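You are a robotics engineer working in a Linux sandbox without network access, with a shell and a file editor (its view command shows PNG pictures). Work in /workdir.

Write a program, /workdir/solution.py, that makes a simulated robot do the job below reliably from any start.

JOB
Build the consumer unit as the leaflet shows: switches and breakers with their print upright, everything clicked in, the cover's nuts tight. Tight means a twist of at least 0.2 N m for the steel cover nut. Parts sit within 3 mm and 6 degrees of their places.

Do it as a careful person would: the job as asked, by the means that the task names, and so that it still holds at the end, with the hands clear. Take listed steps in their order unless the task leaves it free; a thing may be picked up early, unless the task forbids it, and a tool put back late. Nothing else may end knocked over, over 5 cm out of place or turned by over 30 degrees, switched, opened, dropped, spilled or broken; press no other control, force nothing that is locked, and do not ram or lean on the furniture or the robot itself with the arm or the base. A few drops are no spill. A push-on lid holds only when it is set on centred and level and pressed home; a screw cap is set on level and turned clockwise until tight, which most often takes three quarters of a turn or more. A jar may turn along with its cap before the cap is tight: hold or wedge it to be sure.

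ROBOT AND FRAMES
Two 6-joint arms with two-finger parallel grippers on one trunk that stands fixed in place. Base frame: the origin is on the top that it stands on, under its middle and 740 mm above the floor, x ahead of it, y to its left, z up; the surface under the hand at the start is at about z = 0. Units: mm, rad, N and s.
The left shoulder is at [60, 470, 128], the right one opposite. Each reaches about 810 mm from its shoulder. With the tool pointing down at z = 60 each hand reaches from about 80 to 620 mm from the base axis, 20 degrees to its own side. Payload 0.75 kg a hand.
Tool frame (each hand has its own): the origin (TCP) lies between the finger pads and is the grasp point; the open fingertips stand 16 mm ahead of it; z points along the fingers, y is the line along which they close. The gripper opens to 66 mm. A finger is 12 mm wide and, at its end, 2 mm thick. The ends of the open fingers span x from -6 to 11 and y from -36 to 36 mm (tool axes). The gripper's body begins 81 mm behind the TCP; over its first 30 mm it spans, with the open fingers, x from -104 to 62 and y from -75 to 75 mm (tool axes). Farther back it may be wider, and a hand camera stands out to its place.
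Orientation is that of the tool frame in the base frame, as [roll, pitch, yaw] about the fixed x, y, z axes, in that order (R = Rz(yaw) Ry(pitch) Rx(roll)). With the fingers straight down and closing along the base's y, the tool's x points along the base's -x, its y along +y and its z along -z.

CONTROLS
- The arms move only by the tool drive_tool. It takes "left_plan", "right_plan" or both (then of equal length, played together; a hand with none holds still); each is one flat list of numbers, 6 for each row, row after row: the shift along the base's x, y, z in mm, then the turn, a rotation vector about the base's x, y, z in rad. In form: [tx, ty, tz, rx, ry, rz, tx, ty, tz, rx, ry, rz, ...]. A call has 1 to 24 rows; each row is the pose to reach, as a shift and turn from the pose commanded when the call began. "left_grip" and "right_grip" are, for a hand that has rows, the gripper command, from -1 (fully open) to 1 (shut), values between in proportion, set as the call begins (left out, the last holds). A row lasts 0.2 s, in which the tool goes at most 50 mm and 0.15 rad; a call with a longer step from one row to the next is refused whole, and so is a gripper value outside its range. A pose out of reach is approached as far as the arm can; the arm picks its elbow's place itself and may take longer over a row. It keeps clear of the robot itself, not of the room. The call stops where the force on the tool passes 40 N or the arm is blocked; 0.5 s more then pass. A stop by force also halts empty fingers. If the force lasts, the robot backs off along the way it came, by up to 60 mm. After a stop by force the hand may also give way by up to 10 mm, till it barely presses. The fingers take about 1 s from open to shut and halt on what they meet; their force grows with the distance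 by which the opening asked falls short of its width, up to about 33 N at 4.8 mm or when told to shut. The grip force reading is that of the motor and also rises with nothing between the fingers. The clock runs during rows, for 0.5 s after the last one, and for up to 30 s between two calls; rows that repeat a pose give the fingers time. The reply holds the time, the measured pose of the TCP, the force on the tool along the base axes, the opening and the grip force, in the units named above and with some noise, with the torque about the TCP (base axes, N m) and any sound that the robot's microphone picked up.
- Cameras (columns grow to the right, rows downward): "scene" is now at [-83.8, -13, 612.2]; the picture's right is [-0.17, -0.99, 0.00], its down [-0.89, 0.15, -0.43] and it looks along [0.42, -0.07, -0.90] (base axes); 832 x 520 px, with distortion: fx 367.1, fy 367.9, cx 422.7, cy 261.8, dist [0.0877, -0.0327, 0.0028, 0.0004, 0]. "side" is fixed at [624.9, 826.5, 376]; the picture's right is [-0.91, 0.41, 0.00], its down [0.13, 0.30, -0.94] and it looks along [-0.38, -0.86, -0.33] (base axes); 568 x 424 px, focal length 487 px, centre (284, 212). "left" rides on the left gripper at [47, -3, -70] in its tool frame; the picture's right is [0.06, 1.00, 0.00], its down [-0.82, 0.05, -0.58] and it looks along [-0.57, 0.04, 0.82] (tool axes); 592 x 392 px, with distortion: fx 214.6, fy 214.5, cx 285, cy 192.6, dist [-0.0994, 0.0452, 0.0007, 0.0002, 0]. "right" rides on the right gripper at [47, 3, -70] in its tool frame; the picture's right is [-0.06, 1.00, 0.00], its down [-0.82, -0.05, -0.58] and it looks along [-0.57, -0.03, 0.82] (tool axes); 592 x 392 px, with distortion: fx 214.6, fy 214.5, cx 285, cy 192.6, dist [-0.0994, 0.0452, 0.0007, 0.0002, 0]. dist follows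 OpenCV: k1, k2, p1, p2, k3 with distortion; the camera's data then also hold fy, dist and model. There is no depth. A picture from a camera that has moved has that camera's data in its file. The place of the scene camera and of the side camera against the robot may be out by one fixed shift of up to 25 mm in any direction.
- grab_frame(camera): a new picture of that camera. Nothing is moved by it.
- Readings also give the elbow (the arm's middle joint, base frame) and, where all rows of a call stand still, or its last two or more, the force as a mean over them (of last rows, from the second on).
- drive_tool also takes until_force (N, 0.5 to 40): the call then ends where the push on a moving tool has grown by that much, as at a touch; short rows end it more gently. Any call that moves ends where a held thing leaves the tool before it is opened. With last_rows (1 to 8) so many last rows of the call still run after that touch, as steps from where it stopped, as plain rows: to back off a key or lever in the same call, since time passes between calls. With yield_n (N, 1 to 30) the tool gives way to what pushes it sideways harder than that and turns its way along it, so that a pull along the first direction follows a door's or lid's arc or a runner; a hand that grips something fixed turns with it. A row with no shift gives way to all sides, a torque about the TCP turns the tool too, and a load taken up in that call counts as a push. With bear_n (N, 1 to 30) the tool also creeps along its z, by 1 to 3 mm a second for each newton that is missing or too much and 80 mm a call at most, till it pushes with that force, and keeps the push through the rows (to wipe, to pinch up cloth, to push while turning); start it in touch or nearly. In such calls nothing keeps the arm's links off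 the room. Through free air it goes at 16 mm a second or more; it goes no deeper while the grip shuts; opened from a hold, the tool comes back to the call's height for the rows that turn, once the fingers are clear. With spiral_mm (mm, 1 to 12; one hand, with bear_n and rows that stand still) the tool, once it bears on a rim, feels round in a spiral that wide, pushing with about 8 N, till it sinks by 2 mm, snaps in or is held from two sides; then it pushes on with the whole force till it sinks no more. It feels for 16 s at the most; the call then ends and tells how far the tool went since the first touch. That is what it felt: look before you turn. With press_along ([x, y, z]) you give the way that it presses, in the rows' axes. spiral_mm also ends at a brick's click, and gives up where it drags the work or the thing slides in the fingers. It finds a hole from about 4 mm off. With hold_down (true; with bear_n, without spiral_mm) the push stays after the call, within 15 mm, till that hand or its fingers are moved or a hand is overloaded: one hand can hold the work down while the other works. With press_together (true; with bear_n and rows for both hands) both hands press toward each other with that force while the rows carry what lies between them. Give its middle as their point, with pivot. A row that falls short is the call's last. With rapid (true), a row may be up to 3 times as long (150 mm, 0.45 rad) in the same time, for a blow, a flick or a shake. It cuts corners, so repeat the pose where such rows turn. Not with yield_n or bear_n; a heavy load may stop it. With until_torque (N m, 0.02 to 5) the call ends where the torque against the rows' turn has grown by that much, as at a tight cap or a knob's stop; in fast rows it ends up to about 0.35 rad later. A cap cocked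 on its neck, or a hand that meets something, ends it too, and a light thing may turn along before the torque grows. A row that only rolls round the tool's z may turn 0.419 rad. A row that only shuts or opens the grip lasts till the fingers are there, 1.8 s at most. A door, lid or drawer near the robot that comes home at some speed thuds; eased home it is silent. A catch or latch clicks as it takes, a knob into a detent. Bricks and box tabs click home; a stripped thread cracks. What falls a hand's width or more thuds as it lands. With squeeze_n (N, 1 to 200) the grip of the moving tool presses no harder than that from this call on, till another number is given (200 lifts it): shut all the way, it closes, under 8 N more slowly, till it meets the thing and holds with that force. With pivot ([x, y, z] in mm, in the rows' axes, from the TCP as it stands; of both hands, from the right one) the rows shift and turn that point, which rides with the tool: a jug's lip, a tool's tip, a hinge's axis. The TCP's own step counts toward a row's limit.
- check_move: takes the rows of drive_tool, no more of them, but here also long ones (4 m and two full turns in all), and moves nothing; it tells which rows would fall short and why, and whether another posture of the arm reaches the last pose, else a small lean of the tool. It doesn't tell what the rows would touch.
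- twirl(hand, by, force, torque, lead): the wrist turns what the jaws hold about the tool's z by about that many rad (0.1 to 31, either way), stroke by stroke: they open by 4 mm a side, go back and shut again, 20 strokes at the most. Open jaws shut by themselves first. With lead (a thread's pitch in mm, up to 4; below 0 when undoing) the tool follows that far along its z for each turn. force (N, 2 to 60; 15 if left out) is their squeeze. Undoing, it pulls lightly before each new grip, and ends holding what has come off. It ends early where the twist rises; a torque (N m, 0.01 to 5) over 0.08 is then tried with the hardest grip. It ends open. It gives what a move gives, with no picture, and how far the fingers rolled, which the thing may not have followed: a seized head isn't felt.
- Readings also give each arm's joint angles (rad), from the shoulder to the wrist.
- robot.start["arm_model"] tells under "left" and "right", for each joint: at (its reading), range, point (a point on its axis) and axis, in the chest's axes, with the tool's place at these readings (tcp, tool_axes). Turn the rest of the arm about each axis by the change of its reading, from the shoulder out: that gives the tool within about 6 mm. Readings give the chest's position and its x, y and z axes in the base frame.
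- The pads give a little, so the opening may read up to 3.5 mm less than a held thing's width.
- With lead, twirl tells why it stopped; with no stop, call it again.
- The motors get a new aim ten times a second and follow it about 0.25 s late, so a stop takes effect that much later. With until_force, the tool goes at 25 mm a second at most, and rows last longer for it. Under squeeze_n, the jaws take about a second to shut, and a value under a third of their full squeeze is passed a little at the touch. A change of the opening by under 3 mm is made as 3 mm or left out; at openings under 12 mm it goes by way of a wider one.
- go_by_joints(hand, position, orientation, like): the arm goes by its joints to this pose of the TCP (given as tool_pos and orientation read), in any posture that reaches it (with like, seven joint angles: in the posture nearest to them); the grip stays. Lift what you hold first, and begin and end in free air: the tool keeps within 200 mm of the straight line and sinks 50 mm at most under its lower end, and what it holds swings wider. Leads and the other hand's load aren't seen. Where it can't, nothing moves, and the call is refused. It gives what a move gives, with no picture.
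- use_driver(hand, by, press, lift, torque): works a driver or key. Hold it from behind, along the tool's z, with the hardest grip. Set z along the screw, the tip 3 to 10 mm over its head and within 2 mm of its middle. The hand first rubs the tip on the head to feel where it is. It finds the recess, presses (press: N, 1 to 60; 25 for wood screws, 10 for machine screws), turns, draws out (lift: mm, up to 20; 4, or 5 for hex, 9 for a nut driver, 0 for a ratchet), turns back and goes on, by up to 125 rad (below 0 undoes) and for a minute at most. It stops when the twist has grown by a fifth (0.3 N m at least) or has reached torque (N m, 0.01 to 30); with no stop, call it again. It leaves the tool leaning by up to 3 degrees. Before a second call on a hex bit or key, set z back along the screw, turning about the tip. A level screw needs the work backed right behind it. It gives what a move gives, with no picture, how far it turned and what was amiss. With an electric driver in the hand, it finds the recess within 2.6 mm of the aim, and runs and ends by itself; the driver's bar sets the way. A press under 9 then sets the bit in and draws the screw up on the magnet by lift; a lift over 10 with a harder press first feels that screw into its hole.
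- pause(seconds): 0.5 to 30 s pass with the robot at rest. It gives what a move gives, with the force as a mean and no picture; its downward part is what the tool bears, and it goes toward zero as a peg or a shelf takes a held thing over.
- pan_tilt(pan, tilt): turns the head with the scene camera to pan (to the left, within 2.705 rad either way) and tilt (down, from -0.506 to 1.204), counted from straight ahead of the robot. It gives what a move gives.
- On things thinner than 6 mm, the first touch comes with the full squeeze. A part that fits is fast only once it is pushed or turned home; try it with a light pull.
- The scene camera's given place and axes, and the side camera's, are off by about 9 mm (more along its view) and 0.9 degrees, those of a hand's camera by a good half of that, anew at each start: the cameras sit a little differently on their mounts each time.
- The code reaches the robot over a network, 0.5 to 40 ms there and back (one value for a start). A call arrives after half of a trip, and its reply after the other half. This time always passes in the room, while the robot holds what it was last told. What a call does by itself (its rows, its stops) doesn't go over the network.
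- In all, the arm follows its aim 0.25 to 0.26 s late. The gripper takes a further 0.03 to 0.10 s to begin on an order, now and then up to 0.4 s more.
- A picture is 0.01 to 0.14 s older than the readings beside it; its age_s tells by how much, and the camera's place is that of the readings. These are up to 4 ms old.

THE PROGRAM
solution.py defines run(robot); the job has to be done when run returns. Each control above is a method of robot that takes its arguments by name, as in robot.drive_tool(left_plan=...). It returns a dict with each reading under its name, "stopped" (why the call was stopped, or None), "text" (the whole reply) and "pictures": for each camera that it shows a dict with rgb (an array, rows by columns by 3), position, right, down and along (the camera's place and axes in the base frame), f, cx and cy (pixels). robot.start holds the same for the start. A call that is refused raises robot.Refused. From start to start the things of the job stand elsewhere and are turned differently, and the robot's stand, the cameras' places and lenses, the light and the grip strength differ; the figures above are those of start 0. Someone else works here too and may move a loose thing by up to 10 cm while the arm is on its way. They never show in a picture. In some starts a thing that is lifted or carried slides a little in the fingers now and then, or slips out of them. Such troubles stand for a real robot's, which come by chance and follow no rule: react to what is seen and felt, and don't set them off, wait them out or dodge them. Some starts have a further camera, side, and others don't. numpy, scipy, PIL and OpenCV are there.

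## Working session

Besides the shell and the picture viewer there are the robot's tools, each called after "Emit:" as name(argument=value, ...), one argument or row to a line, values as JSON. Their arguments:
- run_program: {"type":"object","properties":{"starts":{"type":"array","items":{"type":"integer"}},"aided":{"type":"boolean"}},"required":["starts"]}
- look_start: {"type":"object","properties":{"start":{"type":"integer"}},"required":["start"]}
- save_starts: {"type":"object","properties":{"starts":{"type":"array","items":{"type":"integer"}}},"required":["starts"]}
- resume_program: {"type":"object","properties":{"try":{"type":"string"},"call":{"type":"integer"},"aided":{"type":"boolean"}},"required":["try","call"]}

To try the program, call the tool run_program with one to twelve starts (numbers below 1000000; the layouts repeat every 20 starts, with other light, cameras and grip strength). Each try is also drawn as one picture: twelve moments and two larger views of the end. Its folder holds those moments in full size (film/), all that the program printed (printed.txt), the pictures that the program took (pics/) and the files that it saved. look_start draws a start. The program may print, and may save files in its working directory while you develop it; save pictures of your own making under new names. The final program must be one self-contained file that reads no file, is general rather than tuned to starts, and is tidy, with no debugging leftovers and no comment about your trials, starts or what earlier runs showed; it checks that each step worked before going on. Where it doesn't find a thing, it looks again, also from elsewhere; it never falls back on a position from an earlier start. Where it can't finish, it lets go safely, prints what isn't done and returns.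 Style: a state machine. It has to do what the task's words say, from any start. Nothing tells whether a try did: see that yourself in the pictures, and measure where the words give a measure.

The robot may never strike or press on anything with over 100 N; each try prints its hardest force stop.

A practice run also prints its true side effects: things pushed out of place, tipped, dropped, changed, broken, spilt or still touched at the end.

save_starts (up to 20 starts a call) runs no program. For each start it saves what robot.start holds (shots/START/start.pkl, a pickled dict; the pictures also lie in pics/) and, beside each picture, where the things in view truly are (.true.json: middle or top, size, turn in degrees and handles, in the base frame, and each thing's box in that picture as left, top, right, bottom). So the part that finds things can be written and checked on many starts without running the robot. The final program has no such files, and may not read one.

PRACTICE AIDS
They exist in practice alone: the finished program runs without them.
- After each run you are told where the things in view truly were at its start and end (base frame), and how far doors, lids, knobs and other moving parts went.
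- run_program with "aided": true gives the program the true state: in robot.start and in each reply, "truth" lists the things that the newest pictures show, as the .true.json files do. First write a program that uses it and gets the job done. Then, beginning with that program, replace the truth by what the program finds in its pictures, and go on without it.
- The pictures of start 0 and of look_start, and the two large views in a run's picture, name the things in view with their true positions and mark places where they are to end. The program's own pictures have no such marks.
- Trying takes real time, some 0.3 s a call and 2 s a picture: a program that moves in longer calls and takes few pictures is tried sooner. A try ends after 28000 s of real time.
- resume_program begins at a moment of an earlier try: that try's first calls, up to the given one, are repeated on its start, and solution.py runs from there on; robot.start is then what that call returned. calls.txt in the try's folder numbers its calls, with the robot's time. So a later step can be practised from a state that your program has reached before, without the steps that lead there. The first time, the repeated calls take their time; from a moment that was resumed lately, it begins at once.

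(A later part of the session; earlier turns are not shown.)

```bash
cd /workdir; cat src/c2_parts.py src/c3_kinds.py src/d_vision.py
```

```text
# ---------------------------------------------------------------- the parts, z up from their undersides

MAT_TOP = 9.0
FLOOR = 4.3
BAR_SEATS = {'orange': (15.7, -41.9, 62), 'green': (54.9, 55.9, 40), 'blue': (-54.9, 55.9, 40)}
HOLES = ((-108, -52), (108, -52))
STUDS = ((-122, 0), (122, 0))
SIDES = (-1, 1)


def bench_solids():
    """The mat, and the leaflet that leans on its stand."""
    c, s = math.cos(radians(60)), math.sin(radians(60))
    sheet = [(122 + a * c + b * s, 3 + a * s - b * c) for a in (0, 300) for b in (0, 3)]
    return [box((-428, 428), (-204, 324), (-0.2, 0), 'mat'), box((-428, 428), (-204, 324), (-MAT_TOP, -0.2), 'wood'),
            slab((-210, 210), sheet, 'white')]


def base_solids():
    solids = [box((-140, 140), (-80, 80), (0, FLOOR), 'white'),
              box((-107.4, 107.4), (-16.75, 16.75), (FLOOR, 23.5), 'white'),
              box((-107.4, 107.4), (-16.75, 16.75), (23.5, 23.9), 'rail')]
    stop = ((99.6, 23.9), (107, 23.9), (107, 40), (102.6, 40), (99.6, 36.8))
    wall = ((0, FLOOR), (4, FLOOR), (4, 11.6), (1.8, 11.6), (0, 9.2))
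    for s, stud, hole in zip(SIDES, STUDS, HOLES):
        solids += [box((-140, 140), (s * 80, s * 76.8), (0, 15.3), 'white'),
                   box((s * 140, s * 136.8), (-80, 80), (0, 15.3), 'white'),
                   (np.array([(s * x, y, z) for x, z in stop for y in (-15, 15)]), 'grey'),
                   lathe(*stud, [(7.1, FLOOR), (7.1, 63.5)], 'white'),
                   lathe(*stud, [(2.95, 63.5), (2.95, 83.3), (1.8, 85)], 'steel', 12),
                   lathe(*hole, [(10.6, FLOOR), (10.6, FLOOR + 0.3)], 'black', 16),
                   *ring(*hole, [(10.4, FLOOR), (14.3, FLOOR), (14.3, 10.4), (10.4, 10.4)], 'white')]
    for colour, (x, y, half) in BAR_SEATS.items():
        solids.append(box((x - half, x + half), (y - 4.9, y + 4.9), (FLOOR, FLOOR + 0.3), colour))
        for s in SIDES:
            solids.append((np.array([(x + s * (half + 0.5 + a), y + b * 10.6, z) for a, z in wall for b in SIDES]), 'white'))
            solids += [slab((x + s * (half + 0.5), x + s * (half - 10.2)), [(y + b * (6.6 + a), z) for a, z in wall],
                            'white') for b in SIDES]
    return solids


def module_solids(colour, poles):
    """A breaker or switch with its print toward +y; with no colour, the blanking module."""
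    half, body = 9 * poles - 0.35, 'white' if colour else 'grey'
    foot = ((18, 5.7), (41, 5.7), (18, 2.3), (19.8, 0), (41, 0))
    solids = [box((-half, half), (-41, 41), (5.7, 44), body),
              box((0.4 - half, half - 0.4), (-22.4, 22.4), (44, 66.2), body),
              *(slab((-half, half), [(s * y, z) for y, z in foot], body) for s in SIDES)]
    if colour:
        solids += [box((0.5 - half, half - 0.5), (-20.8, 4.2), (66.2, 66.4), colour),
                   box((3.3 - half, half - 3.3), (-14.6, -7.1), (66.2, 74.1), colour)]
        for s, x in itertools.product(SIDES, 18 * np.arange(poles) - 9 * (poles - 1)):
            solids += [lathe(x, s * 32.1, [(4.1, 44), (4.1, 44.3)], 'steel', 10),
                       box((x - 3.7, x + 3.7), (s * 41, s * 41.2), (21.8, 30.7), 'black')]
    return solids


def bar_solids(colour):
    return [box((-40, 40), (-6, 6), (0, 15), colour), box((-36.3, 36.3), (-4.2, 4.2), (15, 24), 'brass'),
            *(lathe(9.2 * (i - 3.5), 0, [(2.5, 24), (2.5, 25.3)], 'steel', 8) for i in range(8))]


def busbar_solids():
    return [box((-62, 62), (-6, 6), (0, 13), 'orange'),
            *(box((x - 2.7, x + 2.7), (-3.6, 3.6), (13, 14), 'copper') for x in range(-54, 55, 18))]


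def grommet_solids():
    return [lathe(0, 0, [(8.5, 0), (10, 1.5), (10, 6)], 'black'), lathe(0, 0, [(14, 6), (14, 17)], 'black', 24),
            lathe(0, 0, [(10.3, 17), (7.1, 21)], 'black')]


def nut_solids():
    return [lathe(0, 0, [(13.1, 0), (13.1, 11)], 'steel', 24), lathe(0, 0, [(3.4, -0.1), (3.4, 11.1)], 'black', 10)]


def cover_solids():
    handle = ((30, 3, 54), (27, 6, 54), (30, 3, 65), (27, 6, 65), (27, 3, 68), (27, 3, 51))
    solids = []
    for s, stud in zip(SIDES, STUDS):
        solids += [box((-140, 140), (s * 23.8, s * 80), (49, 51), 'white'),
                   box((s * 100.3, s * 140), (-23.8, 23.8), (49, 51), 'white'),
                   box((-140, 140), (s * 77, s * 80), (0, 49), 'white'),
                   box((s * 137, s * 140), (-77, 77), (0, 49), 'white'),
                   (np.array([(a * x, s * 52 + b * y, z) for a in SIDES for b in SIDES for x, y, z in handle]), 'grey'),
                   lathe(*stud, [(3.75, 51), (3.75, 51.1)], 'black', 12)]
    return solids


class Kind:
    """What the parts of one sort share: their shape, how they lie, and which turns leave them the same."""

    def __init__(self, name, solids, pitch, ups, halves=(), round_=False, lines=()):
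        self.name, self.shape, self.round = name, Shape(solids, pitch, lines=lines), round_
        self.same = [pose(R, self.shape.middle - R @ self.shape.middle)
                     for R in [np.eye(3)] + [rot(np.array(axis) * pi) for axis in halves]]
        self.rests = [rot_between(np.array(up, float), UP) if up[2] >= 0 else rot_x(pi) for up in ups]
        self.blocks = np.array([(c.min(0), c.max(0)) for c, _ in solids if np.ptp(c, axis=0).min() > 1.5])
        self.stances = []
        for rest, yaw in itertools.product(self.rests, np.radians(np.arange(0, 360, 10))):
            if all(self.turn_between(rot_z(yaw) @ rest, R) > 0.05 for R in self.stances[-36:]):
                self.stances.append(rot_z(yaw) @ rest)

    def turn_between(self, A, B):
        """The least turn that makes two orientations look the same."""
        if self.round:
            return min(math.acos(np.clip(A[:, 2] @ B @ same[:3, 2], -1, 1)) for same in self.same)
        return min(math.acos(np.clip((np.sum(A * (B @ same[:3, :3])) - 1) / 2, -1, 1)) for same in self.same)

    def resting(self, R, middle, ground):
        """The pose with this orientation that has its middle over a point and touches the ground."""
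        return pose(R, (*(middle[:2] - (R @ self.shape.middle)[:2]), ground - (self.shape.hull @ R[2]).min()))


X, Y, Z = np.eye(3)
MODULE_UPS = (Z, X, -X, Y, -Y)
BENCH = Kind('bench', bench_solids(), 3.0, [Z])
BASE = Kind('base', base_solids(), 1.2, [Z], lines=[((x, -16, 23.9), (x, 16, 23.9)) for x in range(-81, 82, 18)])
COVER = Kind('cover', cover_solids(), 1.5, [Z], [Z])
GROMMET = Kind('grommet', grommet_solids(), 0.6, [Z, -Z, X], round_=True)
NUT = Kind('nut', nut_solids(), 0.6, [Z, X], [X], round_=True)
BUSBAR = Kind('busbar', busbar_solids(), 0.8, [Z, Y, -Z], [Z])
EARTH_BAR = Kind('earth bar', bar_solids('green'), 0.8, [Z, Y, -Z], [Z])
NEUTRAL_BAR = Kind('neutral bar', bar_solids('blue'), 0.8, [Z, Y, -Z], [Z])
MAIN_SWITCH = Kind('main switch', module_solids('red', 2), 1.0, MODULE_UPS)
TRIP_SWITCH = Kind('trip switch', module_solids('black', 2), 1.0, MODULE_UPS)
YELLOW = Kind('yellow breaker', module_solids('yellow', 1), 1.0, MODULE_UPS)
BLUE = Kind('blue breaker', module_solids('blue', 1), 1.0, MODULE_UPS)
GREEN = Kind('green breaker', module_solids('green', 1), 1.0, MODULE_UPS)
BLANK = Kind('blanking module', module_solids(None, 1), 1.0, [Z, X, Y, -Z], [Z])
BARS = (BUSBAR, EARTH_BAR, NEUTRAL_BAR)
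MODULES = (MAIN_SWITCH, TRIP_SWITCH, YELLOW, BLUE, GREEN, BLANK)

# The leaflet's steps: a kind of part, and its seat in the base.
STEPS = [(kind, pose(None, seat)) for kind, seat in (
    *((GROMMET, (*hole, FLOOR + 0.1)) for hole in HOLES),
    *((kind, (*seat[:2], FLOOR)) for kind, seat in zip(BARS, BAR_SEATS.values())),
    *((kind, (x, 0, 19)) for kind, x in ((MAIN_SWITCH, -81), (TRIP_SWITCH, -45), (YELLOW, -18), (YELLOW, 0), (BLUE, 18),
                                         (BLUE, 36), (GREEN, 54), (GREEN, 72), (BLANK, 90))),
    (COVER, (0, 0, 15.3)),
    *((NUT, (*stud, 66.3)) for stud in STUDS))]


# ---------------------------------------------------------------- fitting models to pictures

class Picture:
    """A picture freed of its lens distortion and colour cast."""

    lens_maps = {}

    def __init__(self, shot, gains=(1, 1, 1)):
        self.height, self.width = shot['rgb'].shape[:2]
        self.f, self.centre = float(shot['f']), np.array([shot['cx'], shot['cy']], float)
        self.given = pose(np.array([shot['right'], shot['down'], shot['along']]).T, shot['position'])
        self.given[:3, :3] = Rotation.from_matrix(self.given[:3, :3]).as_matrix()
        lens = (self.f, shot.get('fy', self.f), *self.centre, *shot.get('dist', [0] * 5))
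        if lens not in self.lens_maps:
            f, fy, cx, cy = lens[:4]
            u, v = cv2.initUndistortRectifyMap(
                np.array([[f, 0, cx], [0, fy, cy], [0, 0, 1]]), np.array(lens[4:], float), None,
                np.array([[f, 0, cx], [0, f, cy], [0, 0, 1]]), (self.width, self.height), cv2.CV_32FC1)
            valid = (u > 2) & (v > 2) & (u < self.width - 3) & (v < self.height - 3)
            self.lens_maps[lens] = u, v, np.pad(valid[3:-3, 3:-3], 3)
        u, v, self.valid = self.lens_maps[lens]
        flat = cv2.remap(shot['rgb'].astype(np.float32), u, v, cv2.INTER_CUBIC, borderMode=cv2.BORDER_REPLICATE)
        self.rgb = np.maximum(cv2.GaussianBlur(flat, (0, 0), 0.6), 0) * np.float32(gains)
        self.maps = {}

    def covered(self, solids, margin):
        """The pixels that convex solids, given by their corners in the camera's frame, cover."""
        mask = np.zeros(self.valid.shape, np.uint8)
        for corners in solids:
            ahead, behind = corners[corners[:, 2] >= 5], corners[corners[:, 2] < 5]
            if len(ahead):
                cuts = ahead[:, None] + (behind - ahead[:, None]) * (5 - ahead[:, None, 2:]) / (behind - ahead[:, None])[..., 2:]
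                pixels = np.round(self.project(np.vstack([ahead, *cuts])) * 4).astype(np.int32)
                cv2.fillConvexPoly(mask, cv2.convexHull(pixels), 1, cv2.LINE_8, 2)
        return cv2.dilate(mask, np.ones((2 * margin + 1,) * 2, np.uint8)).astype(bool)

    def blank_out(self, mask):
        self.valid = self.valid & ~mask

    def index(self, pixels):
        """Where pixels lie in the flattened picture; those outside it fall on its border."""
        return np.clip(pixels[..., 1] + 0.5, 0, self.height - 1).astype(np.int32) * self.width \
            + np.clip(pixels[..., 0] + 0.5, 0, self.width - 1).astype(np.int32)

    def usable(self, pixels):
        return self.valid.ravel()[self.index(pixels)]

    def suits(self, materials):
        """How well each pixel suits each material: a row a material, filled for those named."""
        if 'tint' not in self.maps:
            self.maps['tint'] = tints(self.rgb.reshape(-1, 3))
            self.maps['suits'] = np.zeros((len(LOOKS) + 1, self.width * self.height), np.float16)
        for material in set(np.unique(materials)) - {NOTHING} - set(self.maps):
            self.maps['suits'][material] = self.maps[material] = likeness(self.maps['tint'], material)
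        return self.maps['suits']

    def edges(self, scale):
        """Edge strength by doubled direction, smeared over about that many pixels."""
        if 'tensor' not in self.maps:
            du, dv = (cv2.Sobel(self.rgb, -1, *d, scale=1 / 8) for d in ((1, 0), (0, 1)))
            uu, vv, uv = (du * du).sum(2), (dv * dv).sum(2), (du * dv).sum(2)
            self.maps['tensor'] = np.dstack([uu - vv, 2 * uv]) / (uu + vv + 9 ** 2)[..., None]
        if ('edges', scale) not in self.maps:
            smeared = cv2.GaussianBlur(self.maps['tensor'] * self.valid[..., None], (0, 0), scale * 0.7)
            smeared *= 1 + 0.4 * scale
            self.maps['edges', scale] = (smeared / np.maximum(1, norm(smeared, axis=2))[..., None]).reshape(-1, 2)
        return self.maps['edges', scale]

    def project(self, points):
        return points[..., :2] / np.maximum(points[..., 2:], 1e-3) * self.f + self.centre

    def rays(self, pixels):
        flat = (np.asarray(pixels, float) - self.centre) / self.f
        return unit(np.concatenate([flat, np.ones_like(flat[..., :1])], -1))

    def shows(self, points):
        return (points[..., 2] > 15) & self.usable(self.project(points))

    def colours(self, pixels):
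        pixels = np.asarray(pixels, np.float32)
        grid = pixels.reshape(len(pixels), -1, 2)
        found = cv2.remap(self.rgb, grid, None, cv2.INTER_LINEAR, borderMode=cv2.BORDER_REPLICATE)
        return found.reshape(*pixels.shape[:-1], 3)


def tints(rgb):
    logs = np.log(rgb + 15)
    return logs[..., 0] - logs[..., 1], logs[..., 2] - logs[..., 1], np.maximum(
        np.maximum(rgb[..., 0], rgb[..., 1]), rgb[..., 2])


def likeness(tint, material):
    """How well colours suit a material, from 0 to 1."""
    red, blue, bright = tint
    want_red, want_blue, spread, dimmest, brightest = np.moveaxis(LOOKS[material], -1, 0)
    off = ((red - want_red) ** 2 + (blue - want_blue) ** 2) / (2.2 * spread) ** 2
    off = off + (np.maximum(np.maximum(dimmest - bright, bright - brightest), 0) / 20) ** 2
    return 1 / (1 + off ** 2)


class Outline:
    """The points of a shape's edges that a camera should see, and what lies on either side."""

    def __init__(self, picture, shape, T, others, spacing=3.0, most=450):
        eye = -T[:3, :3].T @ T[:3, 3]
        sight = eye - shape.edge
        left, right = (shape.left * sight).sum(1) > 0, (shape.right * sight).sum(1) > 0
        which = np.flatnonzero((left != right) | (left & shape.sharp))
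        points = apply(T, shape.edge[which])
        step = picture.project(points + shape.run[which] @ T[:3, :3].T) - picture.project(points)
        share = norm(step, axis=1) * picture.shows(points) / spacing
        keep = shape.edge_lot[which] < share * min(1, 2.5 * most / (np.minimum(share, 1).sum() + 1))
        which, points = which[keep], points[keep]
        normal = unit(step[keep])[:, ::-1] * (1, -1)
        placed = [(shape, T), *others]
        keep = cast(placed, unit(points))[0] > norm(points, axis=1) - 0.4
        which, points, normal = which[keep], points[keep], normal[keep]
        pixels = picture.project(points)
        depth, paint, facing = cast(placed, picture.rays(np.vstack([pixels - 0.7 * normal, pixels + 0.7 * normal])))
        depth, paint, facing = np.minimum(depth, 1e4).reshape(2, -1), paint.reshape(2, -1), facing.reshape(2, -1, 3)
        distance = norm(points, axis=1)
        broken = (depth.max(0) > distance + 2 + 5 * distance / picture.f) | ((facing[0] * facing[1]).sum(1) < 0.85)
        keep = ((paint[0] != paint[1]) | broken | shape.drawn[which]) \
            & (depth.min(0) > distance - 2 - 5 * distance / picture.f)
        self.which, self.points = which[keep], shape.edge[which[keep]]
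        self.pixels, self.normal, self.paint = pixels[keep], normal[keep], paint[:, keep]
        self.drawn = shape.drawn[self.which]
        self.weight = np.where((self.paint[0] != self.paint[1]) | self.drawn, 1.0, 0.35)

    def __len__(self):
        return len(self.points)

    def evidence(self, picture, reach):
        """How much it looks like the expected edge at each whole step across it, and the gradient."""
        steps = np.arange(-reach - 3, reach + 4)
        across = self.pixels[:, None] + steps[:, None] * self.normal[:, None]
        aside = self.normal[:, None, ::-1] * (1, -1)
        colours = (picture.colours(across - aside) + picture.colours(across) + picture.colours(across + aside)) / 3
        gradient = norm(colours[:, 4:-2] - colours[:, 2:-4], axis=2) / 2
        darker = ((colours[:, 5:-1] + colours[:, 1:-5]) / 2 - colours[:, 3:-3]).mean(2)
        gradient[self.drawn] = np.maximum(darker[self.drawn], 0)
        tint = tints(colours)
        suits = []
        for side, part in ((0, np.s_[:, 1:-5]), (1, np.s_[:, 5:-1])):
            own, other, seen = self.paint[side][:, None], self.paint[1 - side][:, None], [t[part] for t in tint]
            suits.append(0.2 + 0.8 * np.where(own == NOTHING, 1 - 0.6 * likeness(seen, other), likeness(seen, own)))
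        return gradient ** 2 / (gradient ** 2 + 7 ** 2) * suits[0] * suits[1] * picture.usable(across[:, 3:-3]), gradient

    def candidates(self, picture, reach, count=3):
        """The likeliest places of each edge point across the edge, and their scores."""
        score, gradient = self.evidence(picture, reach + 1)
        before, here, after = gradient[:, :-2], gradient[:, 1:-1], gradient[:, 2:]
        score = np.where((here >= before) & (here > after), score[:, 1:-1], 0)
        offset = np.arange(-reach, reach + 1) + np.clip(
            (after - before) / (2 * np.maximum(2 * here - before - after, 1e-3)), -0.5, 0.5)
        best = np.argsort(-score, axis=1)[:, :count]
        return np.take_along_axis(offset, best, 1), np.take_along_axis(score, best, 1)

    def slopes(self, picture, T):
        """The points' offsets across their edges at the pose T, and how these change as T is nudged."""
        arm = self.points @ T[:3, :3].T
        points = arm + T[:3, 3]
        flat = points[:, :2] / points[:, 2:]
        by_shift = np.column_stack([self.normal, -(self.normal * flat).sum(1)]) * (picture.f / points[:, 2:])
        offset = ((flat * picture.f + picture.centre - self.pixels) * self.normal).sum(1)
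        return offset, np.hstack([by_shift, np.cross(arm, by_shift)])


def search(picture, shape, guess, covariance, others):
    """The pose, among those that the covariance allows, whose outline lies best on the picture's edges."""
    outline = Outline(picture, shape, guess, others, 4.0, 70)
    if len(outline) < 8:
        return guess
    slopes = outline.slopes(picture, guess)[1]
    doubt = math.sqrt(np.median(((slopes @ covariance) * slopes).sum(1)))
    if doubt < 1.2:
        return guess
    draw, root = np.random.default_rng(1), np.linalg.cholesky(covariance)
    arm, normal = outline.points @ guess[:3, :3].T, outline.normal
    by_step = np.vstack([np.tile(np.eye(3), len(arm)), np.cross(np.eye(3)[:, None], arm).reshape(3, -1)])
    doubled = np.column_stack([normal[:, 0] ** 2 - normal[:, 1] ** 2, 2 * normal[:, 0] * normal[:, 1]])
    suits, paint = picture.suits(outline.paint), outline.paint
    worth = outline.weight * rarity(slopes, outline.weight, np.linalg.inv(covariance))
    best, jitter = np.zeros((1, 6)), 1.2
    for scale in [s for s in (12, 8, 5, 3, 2) if s < doubt * 0.7] + [1.5, 1.5]:
        tries = np.vstack([best, np.repeat(best, 600 // len(best), 0) + draw.normal(size=(600, 6)) * jitter])
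        pixels = picture.project(arm + guess[:3, 3] + (tries @ root.T @ by_step).reshape(len(tries), -1, 3))
        at = picture.index(pixels)
        score = np.maximum((picture.edges(scale)[at] * doubled).sum(2), 0)
        for side in (0, 1):
            beside = picture.index(pixels + (2 * side - 1) * (1 + 0.6 * scale) * normal)
            score *= 0.3 + 0.7 * np.where(paint[side] == NOTHING, 1 - 0.6 * suits[paint[1 - side], beside],
                                          suits[paint[side], beside])
        score = np.where(picture.valid.ravel()[at], score, 0.1) @ worth / worth.sum()
        best = tries[np.argsort(0.002 * (tries ** 2).sum(1) - score)[:30]]
        jitter = min(jitter * 0.55, 0.8 * scale / doubt)
    return nudged(guess, root @ best[0])


class Fit:
    """A shape's pose in a camera's frame, refined from a guess with the given covariance."""

    def __init__(self, picture, shape, guess, covariance, others=(), reaches=(9, 3)):
        self.pose = search(picture, shape, guess, covariance, others)
        self.prior = np.linalg.inv(covariance)
        for reach in reaches:
            outline = self.outline = Outline(picture, shape, self.pose, others, most=450 if reach < 5 else 250)
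            if len(outline) < 8:
                self.information, self.pull, self.match, self.support = np.zeros((6, 6)), np.zeros(6), 0.0, 0.0
                return
            self.places, self.scores = outline.candidates(picture, reach)
            self.slopes, self.back = outline.slopes(picture, self.pose)[1], difference(guess, self.pose)
            self.trust = outline.weight * min(1.0, 60 / outline.weight.sum()) / 0.5 ** 2
            self.worth = outline.weight * rarity(self.slopes, self.trust, self.prior)
            step = self.settle(np.zeros(6), (3, 2, 1.4, 1) if reach > 4 else (1.6, 1.2, 0.9, 0.8))
            while reach > 4:
                best = max([step] + [self.settle(leap, (1.4, 1)) for leap in self.leaps(step)], key=self.merit)
                if self.merit(best) < self.merit(step) + 0.004:
                    break
                step = best
            self.information, pull = self.equations(step, 0.8)
            self.pose, self.pull = nudged(self.pose, step), pull - self.information @ step
            self.hits = self.hitting(step)
            self.support, self.match = float(self.hits @ outline.weight), self.hits @ self.worth / self.worth.sum()

    def hitting(self, steps):
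        miss = self.places - (steps @ self.slopes.T)[..., None]
        return np.minimum(1, (self.scores / (1 + miss ** 2 / 4) ** 2).max(-1) / 0.35)

    def merit(self, steps):
        off = steps - self.back
        return self.hitting(steps) @ self.worth / self.worth.sum() - 0.002 * ((off @ self.prior) * off).sum(-1)

    def equations(self, step, width):
        belief = self.scores * np.exp(-0.5 * ((self.places - (self.slopes @ step)[:, None]) / width) ** 2)
        weight = belief / (belief.sum(1, keepdims=True) + 0.08) * self.trust[:, None]
        return self.slopes.T @ (self.slopes * weight.sum(1)[:, None]), self.slopes.T @ (weight * self.places).sum(1)

    def settle(self, step, widths):
        for width in widths:
            information, pull = self.equations(step, width)
            step = np.linalg.solve(information + self.prior, pull + self.prior @ self.back)
        return step

    def leaps(self, step):
        """The best few steps that put a stray point on an edge and disturb the others least."""
        miss = self.places - (self.slopes @ step)[:, None]
        point, place = np.nonzero((self.scores > 0.15) & (self.hitting(step) < 0.5)[:, None])
        ways = self.slopes[point] @ np.linalg.inv(self.equations(step, 1)[0] + self.prior)
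        give = (ways * self.slopes[point]).sum(1)
        leaps = (step + ways * (miss[point, place] / give)[:, None])[np.argsort(miss[point, place] ** 2 / give)[:80]]
        return leaps[np.argsort(-self.merit(leaps))[:3]]


def rarity(slopes, weight, prior):
    """How much each edge point tells that the others don't, about 1 on average."""
    leverage = ((slopes @ np.linalg.inv(slopes.T @ (slopes * weight[:, None]) + prior)) * slopes).sum(1)
    return np.clip((leverage / leverage.mean()) ** 0.7, 0.4, 3)


def surface(picture, shape, T, others, most=200):
    """Points of a shape's faces that a camera should see: which, their pixels, and their share of all."""
    sight = -T[:3, :3].T @ T[:3, 3] - shape.face
    which = np.flatnonzero((shape.face_normal * unit(sight)).sum(1) > 0.2)
    facing = len(which)
    which = which[picture.shows(apply(T, shape.face[which]))]
    share = len(which) / max(facing, 1)
    which = which[np.argsort(shape.face_rank[which])[:most]]
    points = apply(T, shape.face[which])
    own = cast([(shape, T)], unit(points))[0] > norm(points, axis=1) - 0.4
    keep = own & (cast(others, unit(points))[0] > norm(points, axis=1) - 0.4)
    return which[keep], picture.project(points[keep]), share * keep.sum() / max(own.sum(), 1)


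def spread(shift, turn):
    """A pose's covariance from its standard deviations, in mm and in degrees."""
    return np.diag(np.concatenate([np.ones(3) * shift, np.radians(np.ones(3) * turn)]) ** 2)


def find_fingers(picture, opening, guess):
    """The tool's pose in its own camera's frame, from where the fingers show."""
    first = Fit(picture, fingers(opening), guess, spread((5, 5, 9), 0.5))
    return Fit(picture, fingers(opening), pose(guess[:3, :3], first.pose[:3, 3]), spread(1, 0.5))
```

```bash
cd /workdir; cat src/e_belief.py src/f_view.py tmp/det.py dev/mk.py
```

```text
# ---------------------------------------------------------------- what is believed about the poses

class Belief:
    """A Kalman filter over the errors of everything that is only estimated."""

    def __init__(self):
        self.covariance, self.owners = np.zeros((0, 0)), []

    def enrol(self, owner, size):
        owner.belief, owner.slots = self, slice(len(self.covariance), len(self.covariance) + size)
        self.covariance = np.pad(self.covariance, (0, size))
        self.owners.append(owner)

    def fade(self, owner, kept, added):
        """Keeps a share of an owner's error and adds a new one with the given covariance."""
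        self.covariance[owner.slots] *= kept
        self.covariance[:, owner.slots] *= kept
        self.covariance[owner.slots, owner.slots] += added

    def update(self, slopes, information, pull):
        across = self.covariance @ slopes.T
        gain = across @ np.linalg.inv(np.eye(len(slopes)) + information @ slopes @ across)
        self.covariance -= gain @ information @ across.T
        self.covariance = (self.covariance + self.covariance.T) / 2
        step = gain @ pull
        for owner in self.owners:
            owner.correct(step[owner.slots])


def lever(arm, R=np.eye(3)):
    """Carries a shift and turn, given in the axes R, over to a point at the end of an arm."""
    return np.block([[R, -skew(arm) @ R], [np.zeros((3, 3)), R]])


class Frame:
    """Something with an estimated pose against its parent, or against the robot's base."""

    def __init__(self, belief, local, doubt, parent=None):
        belief.enrol(self, 6)
        self.put(local, doubt, parent)

    def put(self, local, doubt, parent=None):
        self.local, self.parent = local, parent
        self.belief.fade(self, 0, doubt)

    def loosen(self, doubt):
        self.belief.fade(self, 1, doubt)

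    def correct(self, step):
        self.local = nudged(self.local, step)

    @property
    def pose(self):
        return self.parent.pose @ self.local if self.parent else self.local

    def slopes(self, point):
        """How a point that rides on this frame shifts and turns with each of the belief's errors."""
        slopes = self.parent.slopes(point) if self.parent else np.zeros((6, len(self.belief.covariance)))
        slopes[:, self.slots] += lever(point - self.pose[:3, 3], self.parent.pose[:3, :3] if self.parent else np.eye(3))
        return slopes


class Linkage:
    """An arm whose joints truly stand off their readings, by a fixed amount and with their load."""

    def __init__(self, belief, side):
        belief.enrol(self, 12)
        belief.fade(self, 0, np.diag(np.array([12, 8, 12, 35, 15, 25, 0, 1, 2, 15, 15, 0]) / 1000) ** 2)
        self.side, self.errors = side, np.zeros(12)

    def read(self, q):
        self.q, self.loads = q, Posture(self.side, q).loads()
        self.correct(0)

    def correct(self, step):
        self.errors += step
        self.posture = Posture(self.side, self.q + self.offsets(self.loads))
        self.pose = self.posture.tool

    def offsets(self, loads):
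        return self.errors[:6] + self.errors[6:] * loads

    def slopes(self, point):
        slopes, jacobian = np.zeros((6, len(self.belief.covariance))), self.posture.jacobian(point)
        slopes[:, self.slots] = np.hstack([jacobian, jacobian * self.loads])
        return slopes


class Thing(Frame):
    """A part: loose, held by a hand's tool, or seated in the base."""

    def __init__(self, belief, kind, local, doubt):
        super().__init__(belief, local, doubt)
        self.kind = kind

    @property
    def middle(self):
        return apply(self.pose, self.kind.shape.middle)


# ---------------------------------------------------------------- looking

TABLE = np.array([(70, -640), (700, 640)])


class Camera(Frame):
    def __init__(self, belief, name, local, doubt, parent=None):
        super().__init__(belief, local, doubt, parent)
        self.name, self.gains = name, np.ones(3)

    def balance(self, colours):
        """Sets the gains so that the bright, nearly grey ones among these colours come out grey."""
        for width in (0.22, 0.1):
            red, blue, bright = tints(colours)
            grey = colours[(np.hypot(red, blue) < width) & (bright > 110) & (bright < 235)]
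            if len(grey) > 20:
                change = np.median(grey[:, 1:2] / grey, axis=0)
                self.gains, colours = self.gains * change, colours * change


class Scene:
    """The things that are known, and the ground under them."""

    def __init__(self):
        self.belief, self.things, self.bench, self.base = Belief(), [], None, None

    def ground(self, points):
        points = np.asarray(points, float)[..., :2]
        if not self.bench:
            return np.zeros(points.shape[:-1])
        local = (points - self.bench.pose[:2, 3]) @ self.bench.pose[:2, :2]
        return MAT_TOP * ((local > BENCH.shape.low[:2]) & (local < BENCH.shape.high[:2])).all(-1)

    def laid(self, kind, R, middle, shift, turn):
        """Where a part comes to rest over a point, and the doubt about that, which is more on the mat's edge."""
        T = kind.resting(R, middle, 0)
        if kind in (BENCH, BASE):
            return T if kind is BENCH else shifted(T, UP * MAT_TOP), spread((shift, shift, 0.3), (0.1, 0.1, turn))
        hull = apply(T, kind.shape.hull)
        feet = hull[hull[:, 2] < MAT_TOP - 1]
        under = self.ground(feet + 4 * unit(feet - feet.mean(0)))
        if np.ptp(under) == 0:
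            return shifted(T, UP * under[0]), spread((shift, shift, 0.4), (0.4, 0.4, turn))
        tilt = min(12, 450 / np.ptp(feet[:, :2], axis=0).min())
        return shifted(T, UP * (under.mean() + self.ground(middle)) / 2), spread((shift, shift, 4), (tilt, tilt, turn))

    def loose(self, kinds=None):
        return [thing for thing in self.things if not thing.parent and thing.kind not in (BENCH, BASE)
                and (kinds is None or thing.kind in kinds)]

    def missing(self, kind):
        """How many parts of a kind the leaflet has that are not known."""
        wanted = 1 if kind in (BENCH, BASE) else sum(step[0] is kind for step in STEPS)
        return wanted - sum(thing.kind is kind for thing in self.things)


class Sighting:
    """A kind of part, fitted to a picture from a guess at its pose, and how well it suits the picture."""

    def __init__(self, view, kind, guess, doubt, others):
        self.kind, self.guess, self.doubt = kind, guess, doubt
        eye, picture, shape = view.camera.pose, view.picture, kind.shape
        into = lever(np.zeros(3), eye[:3, :3].T)
        self.fit = fit = Fit(picture, shape, inverse(eye) @ guess, into @ doubt @ into.T + spread(0.2, 0.1), others)
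        self.pose = eye @ fit.pose
        self.colour, self.share = colour_match(picture, shape, fit.pose, others)
        self.quality = fit.match * self.colour


def colour_match(picture, shape, T, others):
    """How well a shape's faces have their colours, small patches counting more, and what share of them shows."""
    which, pixels, share = surface(picture, shape, T, others)
    if not len(which):
        return 0.0, 0.0
    paint = shape.face_paint[which]
    weight = np.bincount(paint)[paint] ** -0.6
    return float(likeness(tints(picture.colours(pixels)), paint) @ weight / weight.sum()), share


class View:
    """One picture, with the robot blanked out, and what it tells about the scene."""

    def __init__(self, scene, camera, shot, robot_solids):
        self.scene, self.camera, self.picture = scene, camera, Picture(shot, camera.gains)
        for solids, margin in robot_solids:
            self.picture.blank_out(self.picture.covered([apply(inverse(camera.pose), c) for c in solids], margin))

    def placed(self, without=()):
        into = inverse(self.camera.pose)
        return [(thing.kind.shape, into @ thing.pose) for thing in self.scene.things
                if thing not in without and thing.kind is not BENCH]

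    def slopes(self, frame, point):
        return (frame.slopes(point) if frame else 0) - self.camera.slopes(point)

    def doubt(self, frame, point):
        slopes = self.slopes(frame, point)
        return slopes @ self.scene.belief.covariance @ slopes.T

    def sight(self, thing):
        return Sighting(self, thing.kind, thing.pose, self.doubt(thing, thing.pose[:3, 3]), self.placed([thing]))

    def take(self, thing, fit):
        """Lets a fit of a thing correct the belief."""
        eye, distance = self.camera.pose, norm(fit.pose[:3, 3])
        floor = spread(0.1 + 0.0006 * distance, 0.1 + 5 / thing.kind.shape.radius)
        floor[:3, :3] += np.outer(fit.pose[:3, 3], fit.pose[:3, 3]) * (0.002 + 0.1 / thing.kind.shape.radius) ** 2
        softer = np.linalg.inv(np.eye(6) + fit.information @ floor)
        pull = fit.pull + fit.information @ difference(fit.pose, inverse(eye) @ thing.pose)
        slopes = lever(np.zeros(3), eye[:3, :3].T) @ self.slopes(thing, thing.pose[:3, 3])
        self.scene.belief.update(slopes, softer @ fit.information, softer @ pull)

    def track(self, thing):
        """Corrects the belief by a thing where it is expected, and tells whether it showed there."""
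        sighting = self.sight(thing)
        if sighting.fit.match < 0.6 or sighting.colour < 0.55 or sighting.fit.support < 10:
            return False
        self.take(thing, sighting.fit)
        return True

    def guesses(self, kind, spots, free):
        """A kind's stances over spots on the ground, scored by how much of the free picture they explain."""
        picture, shape, into = self.picture, kind.shape, inverse(self.camera.pose)
        picked = np.argsort(shape.face_rank)[:130]
        paint = shape.face_paint[picked]
        area = shape.face_area * np.bincount(shape.face_paint)[paint] / np.bincount(paint)[paint]
        suits = picture.suits([*paint, MATERIAL['mat'], MATERIAL['wood']])
        bare = np.maximum(suits[MATERIAL['mat']], suits[MATERIAL['wood']])
        materials, row = np.unique(paint, return_inverse=True)
        worth = (1.5 * suits[materials] - 0.5 - 0.7 * bare * (1 - suits[materials])).astype(np.float32) * free
        ground, rows = self.scene.ground(spots), []
        for stance, R in enumerate(kind.stances):
            middles = np.column_stack([spots, ground + R[2] @ shape.middle - (shape.hull @ R[2]).min()])
            offsets = ((shape.face[picked] - shape.middle) @ (into[:3, :3] @ R).T).astype(np.float32)
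            normals = (shape.face_normal[picked] @ (into[:3, :3] @ R).T).astype(np.float32)
            seen, live = apply(into, middles).astype(np.float32), np.arange(len(spots))
            live = live[seen[:, 2] > 30]
            for count, least in ((10, 0.05), (35, 0.15), (130, 0.2)):
                some = np.flatnonzero(shape.face_normal[picked] @ R[2] > -0.9)[:count]
                weight = np.maximum(-unit(seen[live]) @ normals[some].T, 0) * area[some]
                score = (worth[row[some], picture.index(picture.project(seen[live, None] + offsets[some]))] * weight).sum(1)
                keep = score > least * weight.sum(1)
                live, score = live[keep], score[keep]
            rows.append(np.column_stack([score, np.full(len(live), stance), middles[live]]))
        rows = np.vstack(rows)
        return rows[np.argsort(-rows[:, 0])]

    def find(self, kinds, centre, radius, without=(), patience=4):
        """Yields the best sighting at each place near a point where something unexplained looks like these kinds."""
        picture, scene = self.picture, self.scene
        pitch = max(4.0, kinds[0].shape.radius / 11)
        spots = np.mgrid[-radius:radius:pitch, -radius:radius:pitch].reshape(2, -1).T
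        spots = spots[norm(spots, axis=1) <= radius] + centre[:2]
        spots = spots[((spots > TABLE[0]) & (spots < TABLE[1])).all(1)]
        known = None
        while patience:
            if known != [thing for thing in scene.things if thing not in without]:
                known, others = [thing for thing in scene.things if thing not in without], self.placed(without)
                solids = [apply(inverse(self.camera.pose) @ thing.pose, corners) for thing in known
                          for corners, material in thing.kind.shape.solids if material not in ('mat', 'wood')]
                free = (picture.valid & ~picture.covered(solids, 1)).ravel()
                guesses = [self.guesses(kind, spots, free) for kind in kinds]
            if not any(map(len, guesses)):
                return
            place = max((rows[0] for rows in guesses if len(rows)), key=lambda row: row[0])[2:4]
            reach = 8 + 0.35 * kinds[0].shape.radius
            tries = []
            for kind, rows in zip(kinds, guesses):
                rows, chosen = rows[norm(rows[:, 2:4] - place, axis=1) < reach][:150], []
                for row in rows:
                    R = kind.stances[int(row[1])]
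                    if all(kind.turn_between(R, other) > 0.4 or norm(row[2:4] - at) > 0.7 * reach for other, at in chosen):
                        chosen.append((R, row[2:4]))
                        tries.append((row[0] * 0.95 ** len(chosen), kind, R, row[2:4]))
            tries.sort(key=lambda attempt: -attempt[0])
            sightings = []
            for score, kind, R, at in tries[:10]:
                if score > 0.5 * tries[0][0]:
                    guess, doubt = scene.laid(kind, R, at, pitch, 8)
                    doubt += self.doubt(scene.bench, guess[:3, 3])
                    sightings.append(Sighting(self, kind, guess, doubt, others))
                    sightings[-1].score = score
            self.tried = sightings
            best = max(sightings, key=lambda sighting: sighting.quality)
            spots = spots[norm(spots - place, axis=1) > reach]
            guesses = [rows[norm(rows[:, 2:4] - place, axis=1) > reach] for rows in guesses]
            if best.quality > 0.5:
                yield best
            else:
                patience -= 1

    def adopt(self, sighting, thing=None):
        """Makes a sighting a new thing, or the new state of a known one."""
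        scene, kind = self.scene, sighting.kind
        rest = min(kind.stances, key=lambda R: -R[2] @ sighting.pose[2, :3])
        level = rot_between(sighting.pose[:3, :3] @ rest[2], UP) @ sighting.pose[:3, :3]
        local, doubt = scene.laid(kind, level, apply(sighting.pose, kind.shape.middle), 50, 20)
        if thing is None:
            thing = Thing(scene.belief, kind, local, doubt)
            scene.things.append(thing)
        thing.kind = kind
        thing.put(local, doubt)
        self.take(thing, sighting.fit)
        return thing
import sys,pickle,time; sys.path.insert(0,'/workdir/dev')
import mk; t=time.time(); mk.load_src(globals(),'f'); print('load %.1f'%(time.time()-t))
exec(open('/workdir/dev/pf.py').read())
TR=pickle.load(open('tmp/truth.pkl','rb'))
KEY={'base':BASE,'cover':COVER,'grommet':GROMMET,'busbar':BUSBAR,'earth':EARTH_BAR,'neutral':NEUTRAL_BAR,'main':MAIN_SWITCH,'trip':TRIP_SWITCH,'yellow b':YELLOW,'blue b':BLUE,'green b':GREEN,'blanking':BLANK}
def inventory(shot,solids,n,verbose=True):
    scene=Scene(); pic=Picture(shot); cam=Camera(scene.belief,'scene',pic.given,spread(16,1)); cam.balance(pic.rgb[::3,::3].reshape(-1,3))
    v=View(scene,cam,shot,solids); log=[]; fits=[]
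    for kinds in ([BENCH],[BASE],[COVER],[MAIN_SWITCH,TRIP_SWITCH,YELLOW,BLUE,GREEN,BLANK],[BUSBAR],[EARTH_BAR],[NEUTRAL_BAR],[GROMMET,NUT]):
        t=time.time()
        for s in v.find(kinds,np.array([385.,0]),700):
            th=v.adopt(s); th.s=s; th.tried=v.tried; fits.append(s.fit); s.fit.pic=v.picture
            if s.kind is BENCH: scene.bench=th
            if s.kind is BASE: scene.base=th
            if all(scene.missing(k)<=0 for k in kinds): break
        log.append(time.time()-t)
    print(n,'gains',cam.gains.round(2),'times',np.round(log,1))
    tr=[dict(t,kind=[k for a,k in KEY.items() if a in t['name']][0]) for t in TR[n]]
    if scene.base:
        b=[t for t in tr if t['kind'] is BASE][0]; W=pose(rot_z(radians(b['yaw'])),(*b['centre'][:2],9))@inverse(scene.base.pose)
    else: W=np.eye(4)
    used=[]; ok=[]
    for th in scene.things[1:]:
        m=apply(W,th.middle); t=min(tr,key=lambda t:norm(m-t['centre'])); d=norm(m-t['centre']); tilt=np.degrees(np.arccos(np.clip(th.pose[2,2],-1,1)))
        good=t['kind'] is th.kind and d<8 and abs(tilt-t['tilt'])<15 and (th.kind not in MODULES[:5] or tilt>20 or abs(wrapped(heading((W@th.pose)[:3,0])-radians(t['yaw'])))<.3)
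        if good: used.append(t); ok.append('%.2f'%th.s.quality)
        elif th.kind is NUT and d>20: ok.append('N%.2f'%th.s.quality)
        else: print('   BAD',th.kind.name,m.round(),'tilt %.0f'%tilt,'q %.2f m %.2f sup %.0f sh %.2f'%(th.s.quality,th.s.fit.match,th.s.fit.support,th.s.share),'|',t['name'],'%.0f'%d,t['tilt'],'|',[(s.kind.name[:4],round(s.score),round(float(s.quality),2)) for s in th.tried][:6])
    print('   ok',*ok,'MISSED',[(t['name'],t['centre'][:2]) for t in tr if not any(t is u for u in used)])
    return v,fits
if __name__=='__main__':
    P=[];F=[]
    for run in sys.argv[1:]:
        L=mk.load(run); e=L[0]; solids=[apply(tool_of(e,h),c) for h in SHOULDERS for c,_ in HAND_BODY+finger_solids(66)]+[box((-50,170),(s*360,s*580),(0,160),0)[0] for s in SIDES]
        v,f=inventory(e['pic'],[(solids,6)],int(run.split('start')[1])%20); P.append(v.picture); F+=f[1:]
    tiles(F,P[:4],(950,480),2)
"""loads the src parts as one namespace"""
import glob,sys,pickle,os,re
sys.path.insert(0,'/workdir/dev')
def source(upto='z'):
    return ''.join(open(f).read() for f in sorted(glob.glob('/workdir/src/*.py')) if os.path.basename(f)[0]<=upto)
def load_src(ns,upto='z'):
    for f in sorted(glob.glob('/workdir/src/*.py')):
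        if os.path.basename(f)[0]<=upto: exec(compile(open(f).read(),f,'exec'),ns)
def load(run):
    import cv2,numpy as np
    L=pickle.load(open(f'/workdir/runs/{run}/log.pkl','rb'))
    for e in L: e['pic']['rgb']=cv2.imdecode(np.frombuffer(e['pic']['rgb'],np.uint8),1)[...,::-1].copy()
    return L
def overlay(pic,fits,sc=2,crop=None,pad=25):
    import cv2,numpy as np
    im=cv2.resize(np.clip(pic.rgb,0,255).astype(np.uint8),None,fx=sc,fy=sc,interpolation=cv2.INTER_CUBIC); allp=[]
    for f in fits:
        o=f.outline
        if not len(o): continue
        px=pic.project(o.points@f.pose[:3,:3].T+f.pose[:3,3]); allp.append(px)
        hits=getattr(f,'hits',np.zeros(len(px)))
        if len(hits)!=len(px): hits=np.zeros(len(px))
        for p,hh,w in zip(px,hits,o.weight):
            c=((0,255,0) if w>.5 else (0,220,255)) if hh>.5 else (255,0,255)
            cv2.circle(im,tuple(np.round(((p+.5)*sc-.5)*8).astype(int)),7,c,-1,cv2.LINE_AA,3)
    if crop=='auto' and allp:
        a=np.vstack(allp); lo=np.maximum(a.min(0)-pad,0); hi=a.max(0)+pad; crop=(*lo,*hi)
    if crop is not None and crop!='auto': im=im[int(crop[1]*sc):int(crop[3]*sc),int(crop[0]*sc):int(crop[2]*sc)]
    return im
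```

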